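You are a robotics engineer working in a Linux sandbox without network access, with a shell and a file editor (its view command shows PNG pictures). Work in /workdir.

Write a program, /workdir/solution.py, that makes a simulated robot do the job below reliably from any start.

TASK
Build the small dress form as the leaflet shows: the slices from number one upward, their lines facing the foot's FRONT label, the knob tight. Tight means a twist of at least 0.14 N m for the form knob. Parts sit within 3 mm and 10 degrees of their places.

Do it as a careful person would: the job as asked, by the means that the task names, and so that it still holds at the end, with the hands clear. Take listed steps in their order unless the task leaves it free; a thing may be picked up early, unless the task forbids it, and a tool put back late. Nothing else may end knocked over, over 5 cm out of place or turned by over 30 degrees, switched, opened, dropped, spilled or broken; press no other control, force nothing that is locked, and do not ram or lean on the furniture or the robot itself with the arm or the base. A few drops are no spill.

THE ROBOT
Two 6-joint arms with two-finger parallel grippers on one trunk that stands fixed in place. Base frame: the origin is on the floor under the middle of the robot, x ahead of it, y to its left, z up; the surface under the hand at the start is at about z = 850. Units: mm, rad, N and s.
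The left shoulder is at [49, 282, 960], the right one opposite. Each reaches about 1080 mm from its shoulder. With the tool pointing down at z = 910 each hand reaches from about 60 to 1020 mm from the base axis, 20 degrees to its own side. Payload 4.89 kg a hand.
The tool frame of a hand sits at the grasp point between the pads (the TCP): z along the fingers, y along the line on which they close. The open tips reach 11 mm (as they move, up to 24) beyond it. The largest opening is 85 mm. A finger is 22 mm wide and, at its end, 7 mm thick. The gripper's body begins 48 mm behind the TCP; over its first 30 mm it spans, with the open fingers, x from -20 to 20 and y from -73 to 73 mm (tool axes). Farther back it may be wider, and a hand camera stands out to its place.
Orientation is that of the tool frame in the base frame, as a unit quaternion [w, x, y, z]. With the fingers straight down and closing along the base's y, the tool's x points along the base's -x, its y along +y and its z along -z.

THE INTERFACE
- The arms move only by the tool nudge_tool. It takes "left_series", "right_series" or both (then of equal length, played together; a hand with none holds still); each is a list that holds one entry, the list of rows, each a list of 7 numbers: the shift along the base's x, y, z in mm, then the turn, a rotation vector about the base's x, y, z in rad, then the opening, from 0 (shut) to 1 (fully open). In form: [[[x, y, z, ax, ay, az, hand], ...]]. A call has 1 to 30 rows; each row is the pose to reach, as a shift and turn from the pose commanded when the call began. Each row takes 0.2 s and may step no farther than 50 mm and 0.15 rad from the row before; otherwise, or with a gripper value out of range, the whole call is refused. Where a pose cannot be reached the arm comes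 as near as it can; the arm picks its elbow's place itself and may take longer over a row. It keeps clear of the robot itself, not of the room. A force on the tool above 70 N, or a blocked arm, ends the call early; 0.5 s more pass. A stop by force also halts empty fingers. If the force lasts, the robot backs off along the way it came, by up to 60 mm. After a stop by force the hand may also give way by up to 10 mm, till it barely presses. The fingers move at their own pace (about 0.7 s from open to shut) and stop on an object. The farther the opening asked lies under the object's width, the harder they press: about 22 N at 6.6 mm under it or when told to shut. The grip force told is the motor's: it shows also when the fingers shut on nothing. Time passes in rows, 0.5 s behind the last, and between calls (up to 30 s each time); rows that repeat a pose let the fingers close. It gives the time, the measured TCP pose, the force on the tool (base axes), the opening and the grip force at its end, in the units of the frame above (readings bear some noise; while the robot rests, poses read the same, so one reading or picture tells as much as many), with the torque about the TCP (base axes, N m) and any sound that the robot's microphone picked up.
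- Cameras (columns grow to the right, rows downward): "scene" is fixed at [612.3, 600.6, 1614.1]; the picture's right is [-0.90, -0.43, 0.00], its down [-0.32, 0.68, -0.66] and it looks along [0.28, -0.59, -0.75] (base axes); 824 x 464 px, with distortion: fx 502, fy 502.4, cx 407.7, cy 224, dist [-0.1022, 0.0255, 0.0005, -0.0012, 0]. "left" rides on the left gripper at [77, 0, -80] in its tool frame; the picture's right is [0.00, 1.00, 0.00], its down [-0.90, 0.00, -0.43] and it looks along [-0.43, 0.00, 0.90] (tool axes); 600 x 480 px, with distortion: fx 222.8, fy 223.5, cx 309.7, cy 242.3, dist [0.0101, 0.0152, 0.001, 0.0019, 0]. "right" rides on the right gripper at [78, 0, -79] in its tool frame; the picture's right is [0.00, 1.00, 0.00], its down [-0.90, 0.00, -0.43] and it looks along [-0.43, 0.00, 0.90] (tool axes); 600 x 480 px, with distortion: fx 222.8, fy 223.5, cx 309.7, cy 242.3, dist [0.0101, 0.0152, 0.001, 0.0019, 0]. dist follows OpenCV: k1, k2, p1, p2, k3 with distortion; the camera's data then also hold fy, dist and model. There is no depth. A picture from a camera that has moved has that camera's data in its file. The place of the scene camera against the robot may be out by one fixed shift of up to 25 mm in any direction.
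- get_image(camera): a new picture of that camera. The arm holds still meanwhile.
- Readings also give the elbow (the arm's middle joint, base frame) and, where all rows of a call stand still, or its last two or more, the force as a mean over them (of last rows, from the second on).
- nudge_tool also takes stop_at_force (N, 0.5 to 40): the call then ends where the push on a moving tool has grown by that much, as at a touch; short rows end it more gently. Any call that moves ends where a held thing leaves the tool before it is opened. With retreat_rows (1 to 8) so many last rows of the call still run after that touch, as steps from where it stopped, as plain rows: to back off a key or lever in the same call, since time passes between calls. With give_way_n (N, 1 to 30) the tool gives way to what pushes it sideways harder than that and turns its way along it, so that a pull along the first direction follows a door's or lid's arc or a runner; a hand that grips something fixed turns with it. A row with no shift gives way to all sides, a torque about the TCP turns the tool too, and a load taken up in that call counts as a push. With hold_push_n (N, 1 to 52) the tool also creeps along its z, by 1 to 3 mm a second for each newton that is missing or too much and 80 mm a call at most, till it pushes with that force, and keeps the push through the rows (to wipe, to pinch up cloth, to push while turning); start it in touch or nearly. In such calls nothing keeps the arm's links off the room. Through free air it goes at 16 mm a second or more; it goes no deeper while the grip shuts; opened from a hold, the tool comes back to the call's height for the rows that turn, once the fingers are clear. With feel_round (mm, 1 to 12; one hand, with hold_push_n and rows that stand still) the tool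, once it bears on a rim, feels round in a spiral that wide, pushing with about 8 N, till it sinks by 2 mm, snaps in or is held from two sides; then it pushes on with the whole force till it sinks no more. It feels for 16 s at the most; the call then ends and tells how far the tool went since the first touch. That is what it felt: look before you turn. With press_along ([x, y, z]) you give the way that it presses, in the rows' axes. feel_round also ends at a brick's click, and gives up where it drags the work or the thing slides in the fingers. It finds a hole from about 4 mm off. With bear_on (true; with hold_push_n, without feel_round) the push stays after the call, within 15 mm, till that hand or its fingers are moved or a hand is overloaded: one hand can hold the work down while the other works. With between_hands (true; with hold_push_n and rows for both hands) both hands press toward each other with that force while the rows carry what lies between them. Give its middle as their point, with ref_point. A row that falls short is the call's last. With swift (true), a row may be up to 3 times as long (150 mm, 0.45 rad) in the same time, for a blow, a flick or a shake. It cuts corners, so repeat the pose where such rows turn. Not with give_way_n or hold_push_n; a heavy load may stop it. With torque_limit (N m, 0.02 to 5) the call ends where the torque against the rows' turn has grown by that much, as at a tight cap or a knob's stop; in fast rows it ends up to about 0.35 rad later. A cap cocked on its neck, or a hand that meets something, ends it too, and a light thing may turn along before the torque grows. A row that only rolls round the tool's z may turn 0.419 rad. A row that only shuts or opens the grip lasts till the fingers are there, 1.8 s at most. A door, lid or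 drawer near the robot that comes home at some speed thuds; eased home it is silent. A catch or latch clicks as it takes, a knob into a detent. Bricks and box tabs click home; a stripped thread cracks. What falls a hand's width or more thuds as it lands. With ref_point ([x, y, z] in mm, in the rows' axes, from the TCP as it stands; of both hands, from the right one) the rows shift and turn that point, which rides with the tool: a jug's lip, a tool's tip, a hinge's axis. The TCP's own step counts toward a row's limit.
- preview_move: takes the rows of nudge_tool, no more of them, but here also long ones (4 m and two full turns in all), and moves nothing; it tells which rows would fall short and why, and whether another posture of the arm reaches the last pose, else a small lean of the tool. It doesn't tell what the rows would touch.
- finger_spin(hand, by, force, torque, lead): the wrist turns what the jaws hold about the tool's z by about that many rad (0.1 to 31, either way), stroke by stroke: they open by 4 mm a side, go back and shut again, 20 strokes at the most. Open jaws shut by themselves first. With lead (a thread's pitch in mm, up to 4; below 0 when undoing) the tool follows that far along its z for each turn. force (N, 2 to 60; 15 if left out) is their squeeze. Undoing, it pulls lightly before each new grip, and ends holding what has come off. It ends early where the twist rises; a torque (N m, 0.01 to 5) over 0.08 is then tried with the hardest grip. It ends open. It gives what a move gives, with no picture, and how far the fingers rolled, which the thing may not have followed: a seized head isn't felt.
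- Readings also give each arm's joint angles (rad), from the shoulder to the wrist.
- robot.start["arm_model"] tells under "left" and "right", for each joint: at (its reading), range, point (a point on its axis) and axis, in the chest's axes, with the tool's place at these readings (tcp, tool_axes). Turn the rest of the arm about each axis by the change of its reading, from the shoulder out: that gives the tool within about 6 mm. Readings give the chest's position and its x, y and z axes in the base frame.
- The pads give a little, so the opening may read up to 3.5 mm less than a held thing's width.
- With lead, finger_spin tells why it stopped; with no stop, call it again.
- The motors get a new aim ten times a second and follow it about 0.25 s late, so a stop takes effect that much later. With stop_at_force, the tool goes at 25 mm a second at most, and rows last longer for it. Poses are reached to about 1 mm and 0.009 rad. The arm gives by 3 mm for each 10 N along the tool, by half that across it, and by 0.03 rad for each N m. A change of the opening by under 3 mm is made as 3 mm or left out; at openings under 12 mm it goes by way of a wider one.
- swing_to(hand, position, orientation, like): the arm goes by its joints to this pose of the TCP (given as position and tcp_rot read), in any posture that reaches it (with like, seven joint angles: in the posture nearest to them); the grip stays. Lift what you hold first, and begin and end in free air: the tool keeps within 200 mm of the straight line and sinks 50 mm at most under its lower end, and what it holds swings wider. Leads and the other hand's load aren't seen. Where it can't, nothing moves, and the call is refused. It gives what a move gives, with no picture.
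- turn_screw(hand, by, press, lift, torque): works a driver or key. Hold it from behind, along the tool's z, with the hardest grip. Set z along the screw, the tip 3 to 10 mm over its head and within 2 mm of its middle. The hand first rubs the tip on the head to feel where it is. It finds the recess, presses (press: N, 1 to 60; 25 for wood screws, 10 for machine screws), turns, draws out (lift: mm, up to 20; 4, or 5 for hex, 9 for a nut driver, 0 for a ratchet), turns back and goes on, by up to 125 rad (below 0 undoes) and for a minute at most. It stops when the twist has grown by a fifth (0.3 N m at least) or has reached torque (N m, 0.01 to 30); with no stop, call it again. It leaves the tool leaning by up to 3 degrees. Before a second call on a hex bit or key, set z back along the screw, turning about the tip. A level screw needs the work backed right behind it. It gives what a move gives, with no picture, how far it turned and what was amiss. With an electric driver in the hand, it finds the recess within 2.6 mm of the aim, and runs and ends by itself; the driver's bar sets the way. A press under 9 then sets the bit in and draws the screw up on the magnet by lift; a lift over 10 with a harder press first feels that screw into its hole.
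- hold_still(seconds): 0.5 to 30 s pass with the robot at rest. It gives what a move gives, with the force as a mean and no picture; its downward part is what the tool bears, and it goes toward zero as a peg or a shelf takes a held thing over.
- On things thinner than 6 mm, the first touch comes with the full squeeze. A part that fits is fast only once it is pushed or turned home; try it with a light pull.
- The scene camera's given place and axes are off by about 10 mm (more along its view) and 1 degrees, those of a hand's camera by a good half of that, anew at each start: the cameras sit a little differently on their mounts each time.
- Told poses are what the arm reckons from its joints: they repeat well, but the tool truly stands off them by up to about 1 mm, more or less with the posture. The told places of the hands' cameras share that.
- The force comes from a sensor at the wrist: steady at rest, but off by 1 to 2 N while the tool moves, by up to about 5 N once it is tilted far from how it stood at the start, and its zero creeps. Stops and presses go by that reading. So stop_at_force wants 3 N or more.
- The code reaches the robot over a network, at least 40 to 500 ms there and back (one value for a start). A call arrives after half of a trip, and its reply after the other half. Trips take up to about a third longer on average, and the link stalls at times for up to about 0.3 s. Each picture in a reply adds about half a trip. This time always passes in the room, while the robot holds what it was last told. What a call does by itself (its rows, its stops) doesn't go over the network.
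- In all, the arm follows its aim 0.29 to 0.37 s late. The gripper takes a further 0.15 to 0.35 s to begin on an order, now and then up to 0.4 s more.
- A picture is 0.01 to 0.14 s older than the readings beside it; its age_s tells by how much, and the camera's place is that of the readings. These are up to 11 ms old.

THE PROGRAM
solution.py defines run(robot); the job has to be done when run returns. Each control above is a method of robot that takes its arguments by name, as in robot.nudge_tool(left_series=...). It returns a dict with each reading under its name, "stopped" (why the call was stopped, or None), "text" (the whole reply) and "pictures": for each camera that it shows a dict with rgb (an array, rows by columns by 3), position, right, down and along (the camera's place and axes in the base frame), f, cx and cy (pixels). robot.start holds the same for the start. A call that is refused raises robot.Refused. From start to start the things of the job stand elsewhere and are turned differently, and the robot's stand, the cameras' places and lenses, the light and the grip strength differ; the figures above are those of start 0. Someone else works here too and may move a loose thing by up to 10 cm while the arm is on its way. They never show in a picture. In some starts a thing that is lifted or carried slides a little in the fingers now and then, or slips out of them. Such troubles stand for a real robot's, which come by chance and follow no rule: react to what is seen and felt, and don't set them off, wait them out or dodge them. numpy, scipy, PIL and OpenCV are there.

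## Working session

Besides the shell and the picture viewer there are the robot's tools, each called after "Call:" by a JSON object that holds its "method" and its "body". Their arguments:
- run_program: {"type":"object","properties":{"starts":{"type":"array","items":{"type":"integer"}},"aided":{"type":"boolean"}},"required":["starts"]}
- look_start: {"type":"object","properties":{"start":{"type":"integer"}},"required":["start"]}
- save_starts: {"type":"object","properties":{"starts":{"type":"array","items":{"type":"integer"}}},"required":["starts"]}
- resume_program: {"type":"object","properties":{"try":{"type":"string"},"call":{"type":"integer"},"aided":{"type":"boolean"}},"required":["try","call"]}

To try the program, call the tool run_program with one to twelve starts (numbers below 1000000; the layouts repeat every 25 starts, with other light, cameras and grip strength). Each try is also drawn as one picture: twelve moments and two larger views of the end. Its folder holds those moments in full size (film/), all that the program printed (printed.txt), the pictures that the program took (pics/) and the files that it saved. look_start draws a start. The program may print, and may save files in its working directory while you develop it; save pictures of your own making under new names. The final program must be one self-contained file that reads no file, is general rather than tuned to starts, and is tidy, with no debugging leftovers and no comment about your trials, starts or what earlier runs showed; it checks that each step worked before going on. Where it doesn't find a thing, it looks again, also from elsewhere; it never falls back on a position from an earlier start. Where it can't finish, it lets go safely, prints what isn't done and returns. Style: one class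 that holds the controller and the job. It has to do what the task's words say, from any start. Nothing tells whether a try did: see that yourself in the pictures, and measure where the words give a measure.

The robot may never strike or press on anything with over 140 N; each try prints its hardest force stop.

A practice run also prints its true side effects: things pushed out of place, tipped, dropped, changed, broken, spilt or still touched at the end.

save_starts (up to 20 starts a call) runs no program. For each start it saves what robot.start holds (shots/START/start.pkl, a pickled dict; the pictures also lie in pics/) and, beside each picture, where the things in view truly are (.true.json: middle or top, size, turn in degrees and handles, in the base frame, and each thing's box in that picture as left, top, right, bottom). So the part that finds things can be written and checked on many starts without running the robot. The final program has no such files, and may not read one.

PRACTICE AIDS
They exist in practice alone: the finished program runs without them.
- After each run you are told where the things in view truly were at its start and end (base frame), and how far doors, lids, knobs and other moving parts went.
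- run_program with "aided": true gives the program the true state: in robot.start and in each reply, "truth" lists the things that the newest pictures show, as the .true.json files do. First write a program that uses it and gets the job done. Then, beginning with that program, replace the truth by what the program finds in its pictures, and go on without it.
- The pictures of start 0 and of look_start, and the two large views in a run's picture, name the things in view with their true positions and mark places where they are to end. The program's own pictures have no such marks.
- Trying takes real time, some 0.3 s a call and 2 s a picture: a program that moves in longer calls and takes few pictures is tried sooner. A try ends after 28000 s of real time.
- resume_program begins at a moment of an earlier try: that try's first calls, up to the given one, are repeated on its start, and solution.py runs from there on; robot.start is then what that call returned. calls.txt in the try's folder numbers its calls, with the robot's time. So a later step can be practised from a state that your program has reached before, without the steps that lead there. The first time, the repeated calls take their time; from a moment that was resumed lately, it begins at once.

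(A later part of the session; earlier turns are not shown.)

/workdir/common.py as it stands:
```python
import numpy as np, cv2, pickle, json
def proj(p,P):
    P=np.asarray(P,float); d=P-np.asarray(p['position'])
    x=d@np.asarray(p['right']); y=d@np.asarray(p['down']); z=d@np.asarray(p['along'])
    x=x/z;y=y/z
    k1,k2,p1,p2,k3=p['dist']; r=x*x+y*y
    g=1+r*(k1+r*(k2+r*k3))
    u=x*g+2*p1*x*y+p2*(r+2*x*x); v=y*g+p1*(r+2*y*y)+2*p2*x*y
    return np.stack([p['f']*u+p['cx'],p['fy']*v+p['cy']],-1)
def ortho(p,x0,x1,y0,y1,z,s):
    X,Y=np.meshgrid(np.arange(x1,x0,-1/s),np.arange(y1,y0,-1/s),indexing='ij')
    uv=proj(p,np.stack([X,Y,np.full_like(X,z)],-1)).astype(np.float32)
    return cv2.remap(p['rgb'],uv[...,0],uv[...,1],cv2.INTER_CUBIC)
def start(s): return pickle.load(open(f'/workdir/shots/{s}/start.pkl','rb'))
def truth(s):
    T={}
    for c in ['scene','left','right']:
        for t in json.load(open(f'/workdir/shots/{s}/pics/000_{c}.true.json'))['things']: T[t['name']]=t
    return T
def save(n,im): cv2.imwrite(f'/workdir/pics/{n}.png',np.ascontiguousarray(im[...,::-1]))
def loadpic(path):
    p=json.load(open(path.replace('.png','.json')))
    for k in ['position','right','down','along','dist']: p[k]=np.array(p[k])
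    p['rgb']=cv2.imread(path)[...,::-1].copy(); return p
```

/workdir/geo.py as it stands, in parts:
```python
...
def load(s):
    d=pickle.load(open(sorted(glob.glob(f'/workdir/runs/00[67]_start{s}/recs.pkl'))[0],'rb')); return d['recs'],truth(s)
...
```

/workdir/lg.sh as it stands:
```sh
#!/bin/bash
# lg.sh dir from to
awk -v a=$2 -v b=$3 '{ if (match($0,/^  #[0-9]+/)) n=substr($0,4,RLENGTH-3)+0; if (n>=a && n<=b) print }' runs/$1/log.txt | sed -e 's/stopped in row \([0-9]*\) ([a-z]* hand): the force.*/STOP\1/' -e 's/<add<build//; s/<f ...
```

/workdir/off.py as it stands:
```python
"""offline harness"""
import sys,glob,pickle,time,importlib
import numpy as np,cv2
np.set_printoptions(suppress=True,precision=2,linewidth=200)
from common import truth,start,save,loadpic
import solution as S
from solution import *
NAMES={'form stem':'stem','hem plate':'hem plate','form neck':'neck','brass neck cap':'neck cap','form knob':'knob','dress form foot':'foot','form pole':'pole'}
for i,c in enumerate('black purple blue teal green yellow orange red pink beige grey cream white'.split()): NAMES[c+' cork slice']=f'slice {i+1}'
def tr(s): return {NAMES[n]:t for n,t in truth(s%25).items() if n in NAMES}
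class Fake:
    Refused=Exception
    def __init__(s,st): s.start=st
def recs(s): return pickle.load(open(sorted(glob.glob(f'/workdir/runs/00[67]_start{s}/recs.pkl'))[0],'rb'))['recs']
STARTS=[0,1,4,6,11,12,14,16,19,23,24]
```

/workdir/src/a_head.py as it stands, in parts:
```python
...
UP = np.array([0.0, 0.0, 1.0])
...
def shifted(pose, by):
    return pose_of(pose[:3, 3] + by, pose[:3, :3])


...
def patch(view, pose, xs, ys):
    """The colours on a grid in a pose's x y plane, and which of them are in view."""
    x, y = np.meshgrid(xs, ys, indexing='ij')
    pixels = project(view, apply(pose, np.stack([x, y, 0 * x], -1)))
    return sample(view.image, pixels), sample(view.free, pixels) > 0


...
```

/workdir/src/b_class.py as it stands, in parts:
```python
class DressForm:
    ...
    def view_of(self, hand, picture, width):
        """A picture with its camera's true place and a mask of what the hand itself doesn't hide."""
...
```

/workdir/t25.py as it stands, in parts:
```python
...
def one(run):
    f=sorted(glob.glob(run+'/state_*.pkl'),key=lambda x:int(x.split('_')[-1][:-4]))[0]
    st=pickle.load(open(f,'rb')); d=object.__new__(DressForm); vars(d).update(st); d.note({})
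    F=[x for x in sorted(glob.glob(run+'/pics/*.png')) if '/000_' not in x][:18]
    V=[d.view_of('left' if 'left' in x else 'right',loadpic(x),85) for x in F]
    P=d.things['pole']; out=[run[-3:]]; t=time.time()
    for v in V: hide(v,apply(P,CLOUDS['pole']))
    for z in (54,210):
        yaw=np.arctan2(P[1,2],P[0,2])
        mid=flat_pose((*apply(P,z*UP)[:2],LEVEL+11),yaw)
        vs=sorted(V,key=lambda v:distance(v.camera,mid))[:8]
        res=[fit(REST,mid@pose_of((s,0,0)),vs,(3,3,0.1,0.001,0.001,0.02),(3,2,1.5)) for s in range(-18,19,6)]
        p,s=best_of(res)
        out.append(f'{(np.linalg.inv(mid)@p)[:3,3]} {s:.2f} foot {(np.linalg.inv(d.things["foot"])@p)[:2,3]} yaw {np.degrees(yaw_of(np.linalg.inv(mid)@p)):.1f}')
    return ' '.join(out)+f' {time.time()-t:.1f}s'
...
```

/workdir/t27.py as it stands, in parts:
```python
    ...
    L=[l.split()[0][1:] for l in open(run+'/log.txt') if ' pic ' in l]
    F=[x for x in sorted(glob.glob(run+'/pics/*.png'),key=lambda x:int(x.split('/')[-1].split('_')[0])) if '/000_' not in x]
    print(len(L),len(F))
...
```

View /workdir/pics/a.png

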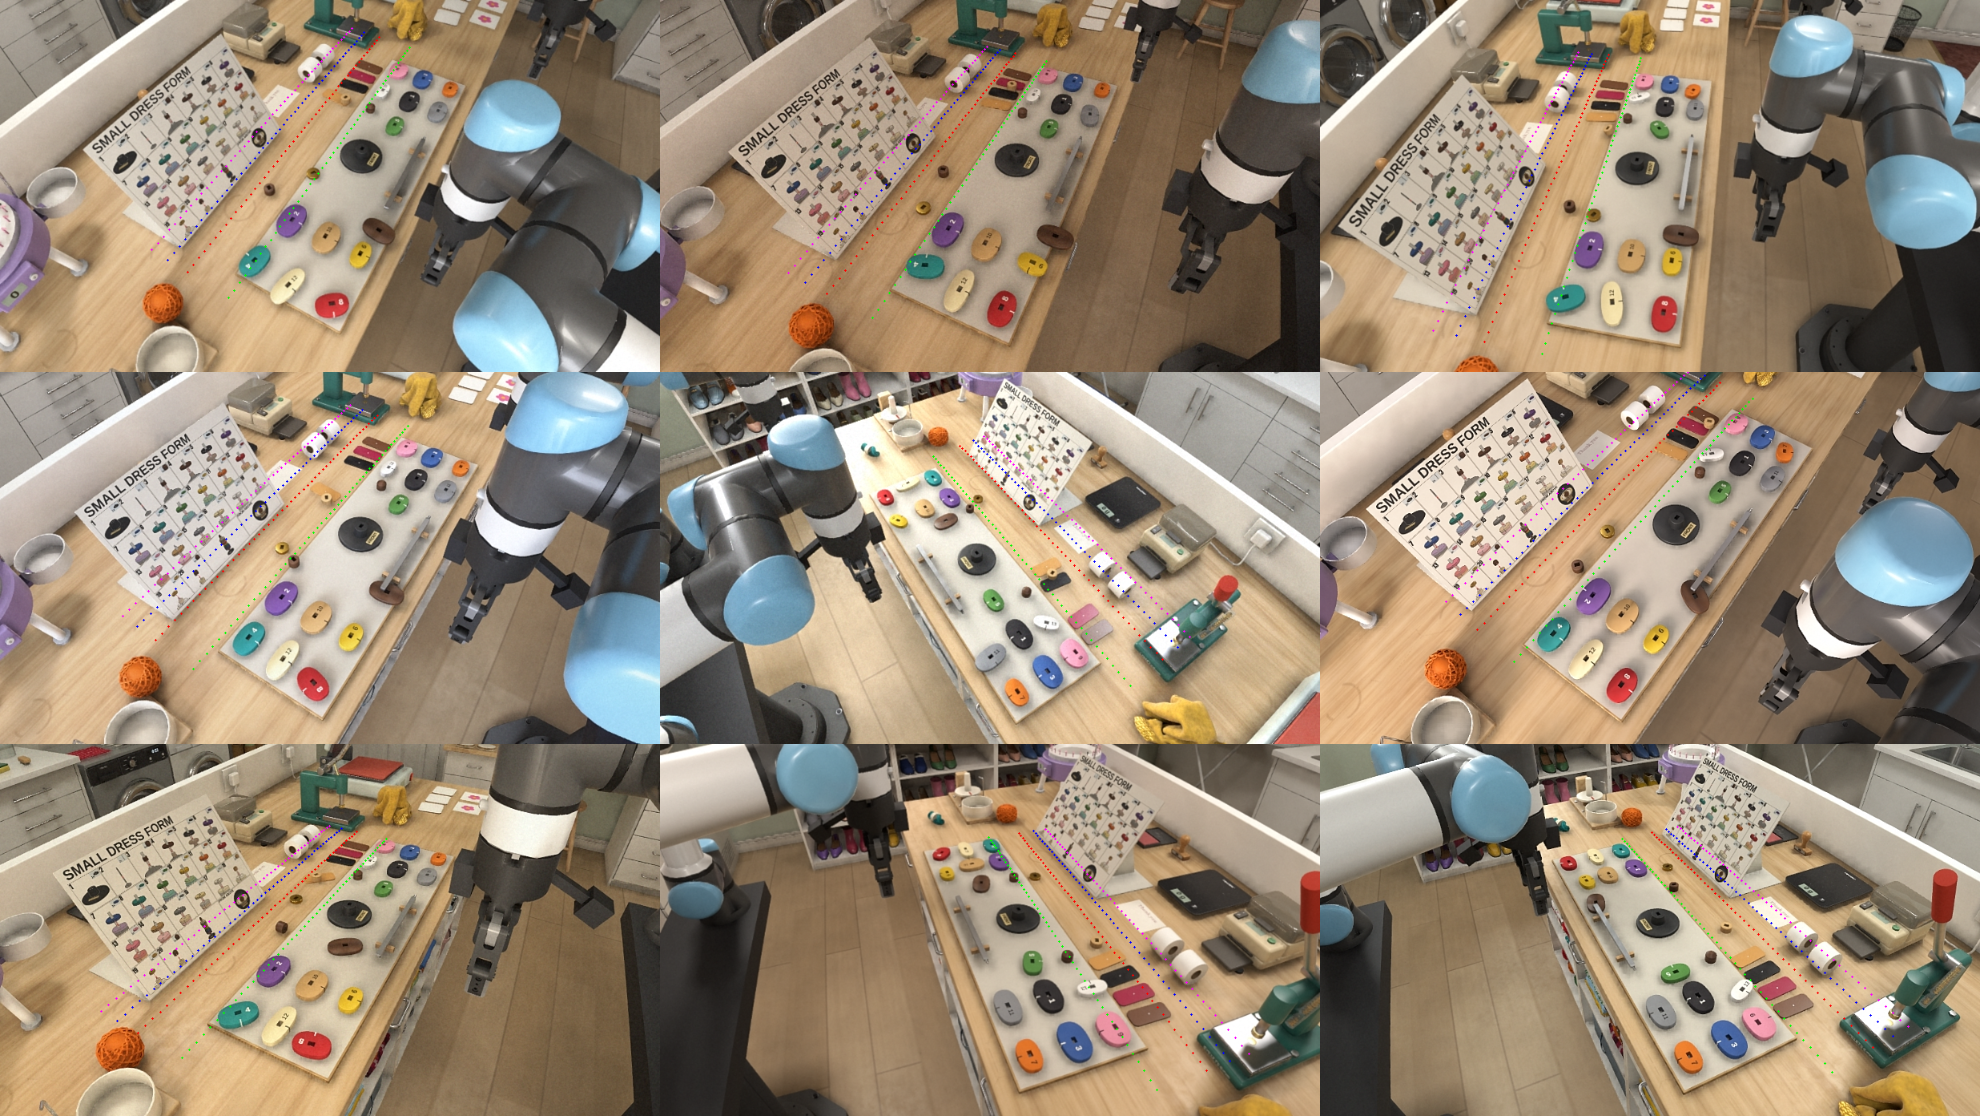

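```bash
cd /workdir && cat > t29.py <<'E'
from off import *
ims=[]
for run in ['runs/028_start%d'%s for s in (123,103,105,109,116,118)]+['runs/026_start%d'%s for s in (101,104,108,112)]:
    f=sorted(glob.glob(run+'/state_*.pkl'),key=lambda x:int(x.split('_')[-1][:-4]))[0]
    st=pickle.load(open(f,'rb')); d=object.__new__(DressForm); vars(d).update(st)
    F=[x for x in sorted(glob.glob(run+'/pics/*.png')) if '/000_' not in x][:18]
    V=[d.view_of('left' if 'left' in x else 'right',loadpic(x),85) for x in F]
    xs,ys=np.arange(100,420,1.),np.arange(-500,400,1.)
    acc=[]
    for v in V:
        c,s=patch(v,shifted(d.board,-9*UP),xs,ys); c=c.copy(); c[~s]=np.nan; acc.append(c)
    im=np.nan_to_num(np.nanmedian(acc,axis=0)).astype(np.uint8)
    for x,col in ((241,(255,0,0)),(280,(0,255,0)),(300,(0,0,255))): im[x-100,::4]=col
    ims.append(np.ascontiguousarray(im[::-1,::-1]))
save('a',np.vstack([np.hstack(ims[i:i+2]) for i in range(0,10,2)]))
E
OMP_NUM_THREADS=1 python3 t29.py 2>/dev/null
```

```text
(no output)
```

View /workdir/pics/a.png

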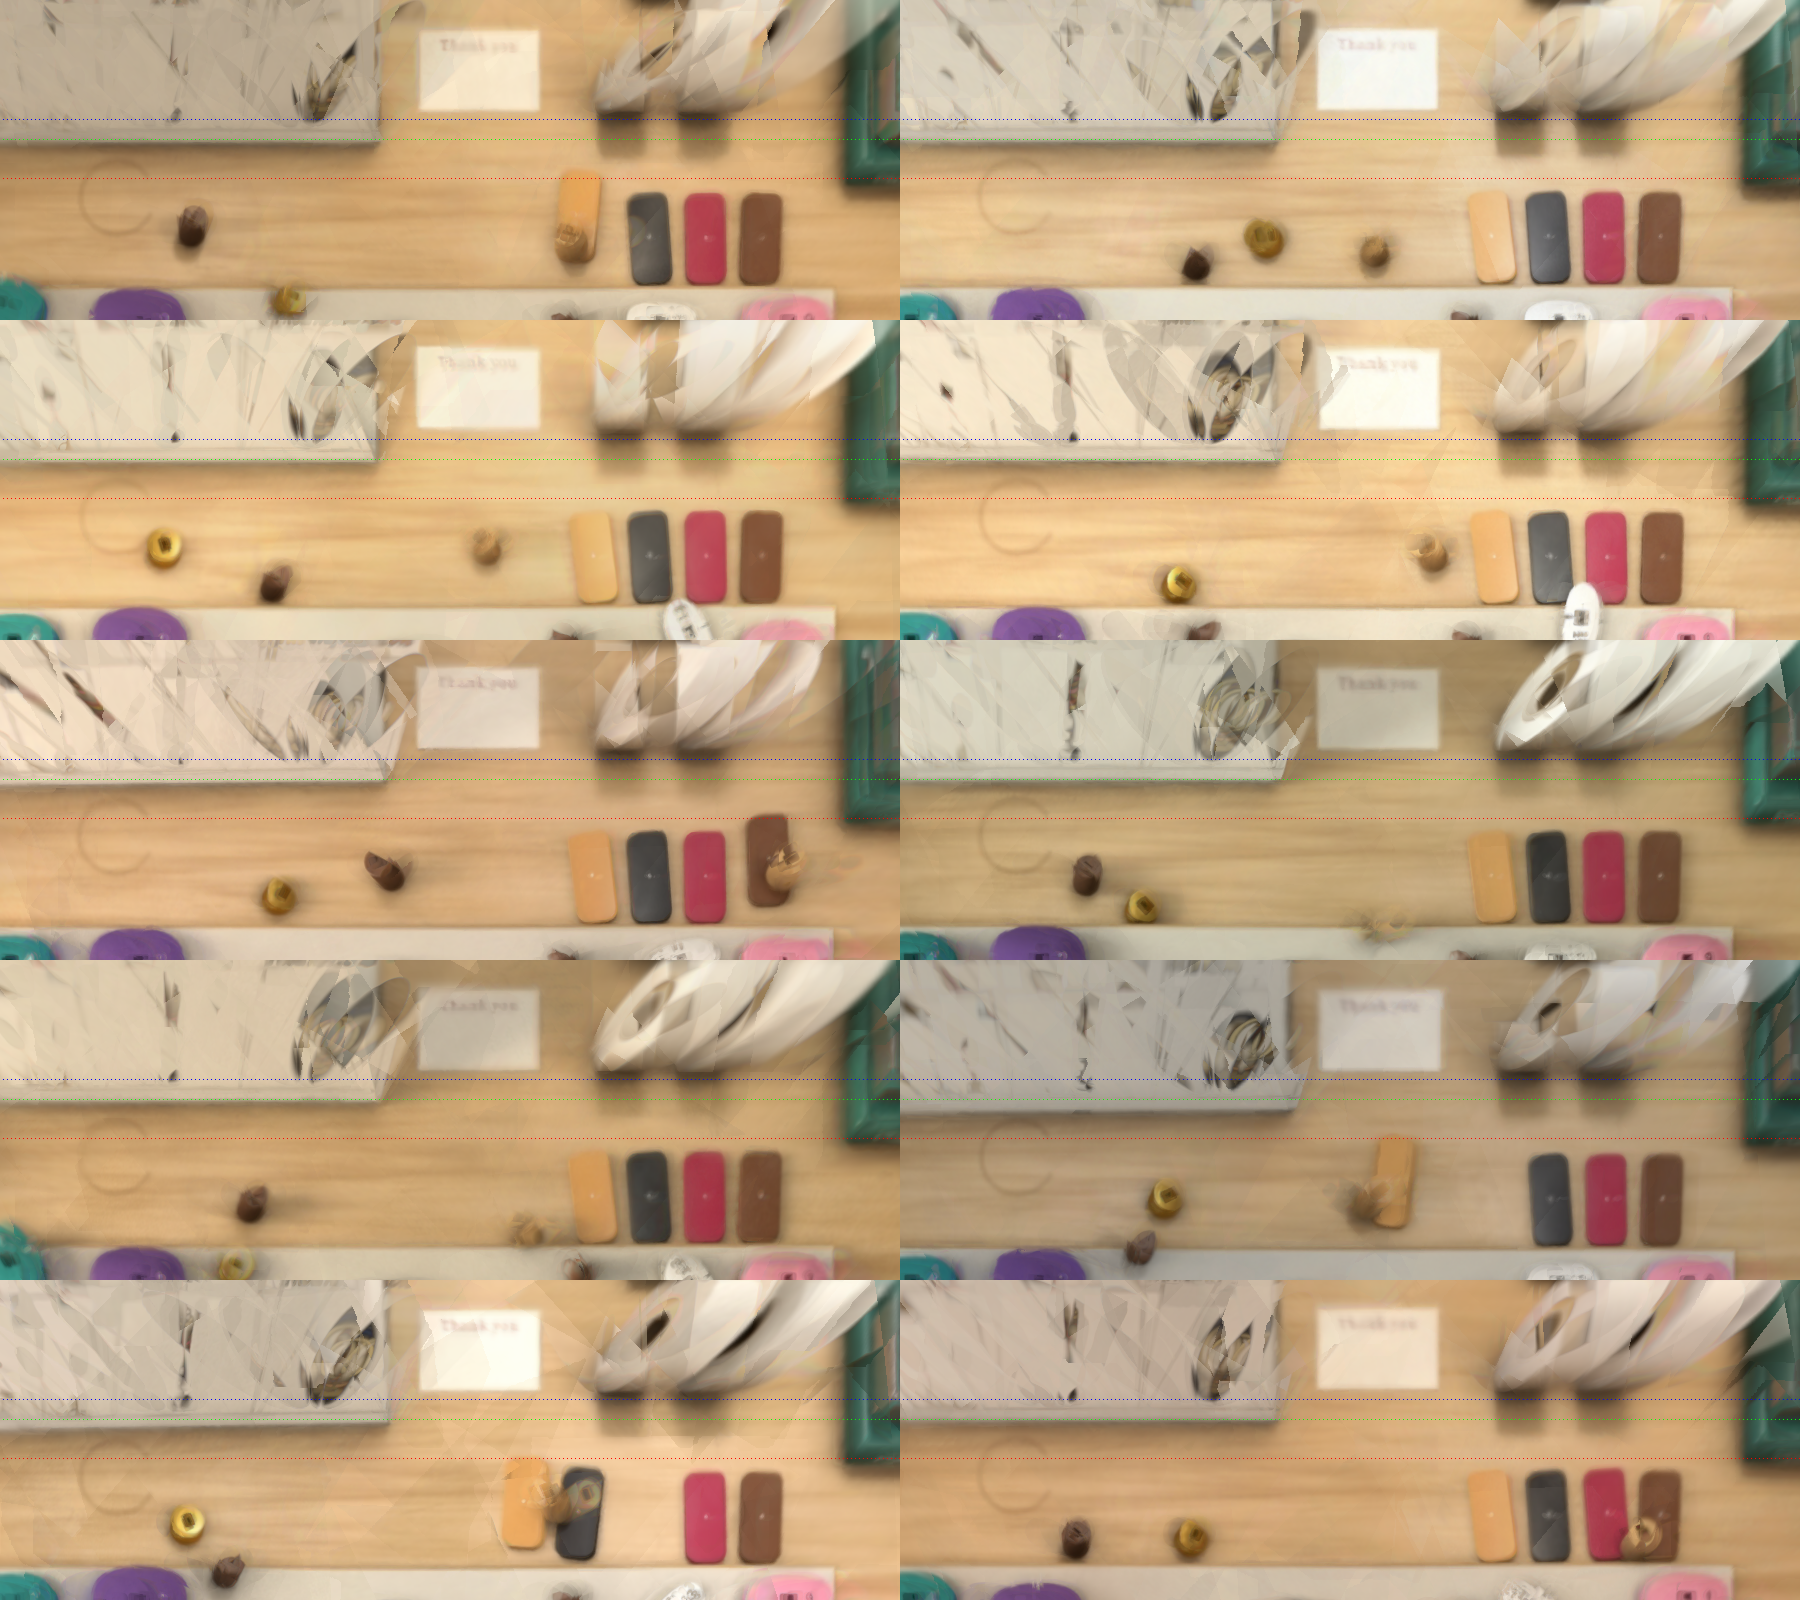

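```bash
cd /workdir && ./lg.sh 028_start115 60 116 | grep -v 'look_from\|sight_top\|go<' | cut -c1-150 | tail -32; ./lg.sh 028_start115 226 285 | grep -v 'look_from\|sight_top' | cut -c1-150 | head -36
```

```text
 #103 239s lower<thread<add l [795.6 -81.5 920.9] F [-0.1 1.9 1.1] w 26.8 STOP8
 like stem 0.47 [804.4 -80.4 913. ]
 like foot 0.54 [804. -80.8 893. ]
!! TROUBLE the stem is not on its seat #107
== recover stem #107 real 562s
 like stem 0.71 [804.2 -79.9 913. ]
 like foot 0.60 [804.5 -79.5 893. ]
 stock 
 foot [805.1 -79.8 881. ] yaw -90 tilt 0 
 hem plate [745.8 87.8 864. ] yaw 95 tilt 0 
 slice 1 [ 770. -338.3 865.4] yaw -90 tilt 0 
 slice 2 [857.9 177.7 865.4] yaw -90 tilt 0 
 slice 3 [ 770.3 -453.9 865.4] yaw -90 tilt 0 
 slice 4 [857.3 293.4 865.4] yaw -90 tilt 0 
 slice 5 [ 769.8 -222.3 865.4] yaw -89 tilt 0 
 slice 6 [681.5 177.6 865.4] yaw -90 tilt 0 
 slice 7 [ 682. -454.3 865.4] yaw -90 tilt 0 
 slice 8 [681.9 293.5 865.4] yaw -90 tilt 0 
 slice 9 [ 857.4 -452.4 867.5] yaw -88 tilt 0 
 slice 10 [740.9 176. 865.4] yaw 71 tilt 0 
 slice 11 [ 682. -338.3 865.4] yaw -90 tilt 0 
 slice 12 [776.8 328.8 865.4] yaw 121 tilt 0 
 slice 13 [ 850.2 -370.2 865.4] yaw 92 tilt 0 
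 neck [ 888.6 -180. 867.1] yaw 162 tilt 0 
 neck cap [892.6 44.1 864. ] yaw 94 tilt 0 
 knob [ 857.8 -250.2 871.5] yaw 8 tilt 0
== add hem plate #111 real 576s
 plan hem plate left lean 55 open 66.0 final
 fit pick 0.96 at [745.8 88.1 869. ] moved [ 0.1 0.3 -0. ]
 #114 262s pick l [744.8 95.5 907.4] F [-0.5 -0.4 -1.7] w 66.4 
 #115 264s pick l [745.2 95.7 882.2] F [-0.8 -0.6 -1.3] w 66.4 
 #116 266s open_to<pick<fetch l [744.8 95.6 882.3] F [-0.7 -0.5 -1.3] w 49.6 
 #226 519s let_go<thread<add r [ 803. -133.2 1038. ] F [-1.2 -1. 1.2] w 59.6 
 like slice 5 0.81 [804.9 -78.7 987.3]
 like slice 4 -0.09 [804.5 -79.5 974.4]
== add slice 6 #227 real 1080s
 plan slice 6 left lean 55 open 48.0 final
 #228 524s go<pick r [ 450.4 -398.3 1150. ] F [-0.2 -0.6 0.4] w 59.6 
 #229 528s go<pick l [680.1 185.4 938.4] F [-0.2 -0.8 -1.7] w 48.0 
 fit pick 0.99 at [681.8 177.9 871.8] moved [ 0.3 0.3 -0. ]
 #231 530s pick l [680.2 185.6 907.4] F [-0.3 -0.5 -2. ] w 48.0 
 #232 532s pick l [680.6 185.8 886.3] F [-1.8 -0.2 5.2] w 48.0 STOP3
!! TROUBLE the fingers met something beside the slice 6 #232
== recover slice 6 #232 real 1094s
 #233 535s free_hands<recover<attempt l [680.4 185.9 941.2] F [-0.9 -0.5 -2.2] w 48.0 
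 like slice 6 -0.21 [ 805. -78.4 1000.1]
 like slice 5 0.82 [804.8 -79. 987.2]
 stock 
 foot [805.1 -79.8 881. ] yaw -90 tilt 0 
 slice 7 [ 682.1 -454.1 865.4] yaw -90 tilt 0 
 slice 8 [681.9 293.7 865.4] yaw -90 tilt 0 
 slice 9 [ 858. -453.5 865.4] yaw -88 tilt 0 
 slice 10 [741.1 176.1 865.4] yaw 71 tilt 0 
 slice 11 [ 682.2 -338.3 865.4] yaw -90 tilt 0 
 slice 12 [776.9 328.9 865.4] yaw 121 tilt 0 
 slice 13 [ 850.3 -370.1 865.4] yaw 92 tilt 0 
 neck [ 888.3 -180.3 867.1] yaw 162 tilt 0 
 neck cap [892.6 43.9 864. ] yaw 95 tilt 0 
 slice 6 [681.6 177.7 865.4] yaw -90 tilt 0 
 knob [ 857.9 -250.1 871.5] yaw 7 tilt 0
== add slice 6 #276 real 1196s
 plan slice 6 left lean 55 open 48.0 final
 #277 636s go<pick r [ 450. -398.9 1149.7] F [-0.5 -0.5 0.1] w 85.2 
 #278 640s go<pick l [680.2 195.7 937.6] F [-0.2 -0.3 -2. ] w 48.0 
 fit pick 0.98 at [682. 178. 871.8] moved [ 0.5 0.3 -0. ]
 #280 642s pick l [680.8 196.3 908.5] F [-0.4 -0.1 -2. ] w 48.0 
 #281 644s pick l [680.6 195.7 883.2] F [-0.8 -0.1 -1.8] w 48.0 
 #282 646s open_to<pick<fetch l [680.6 195.7 883.3] F [-0.9 -0.1 -1.8] w 40.8 
```

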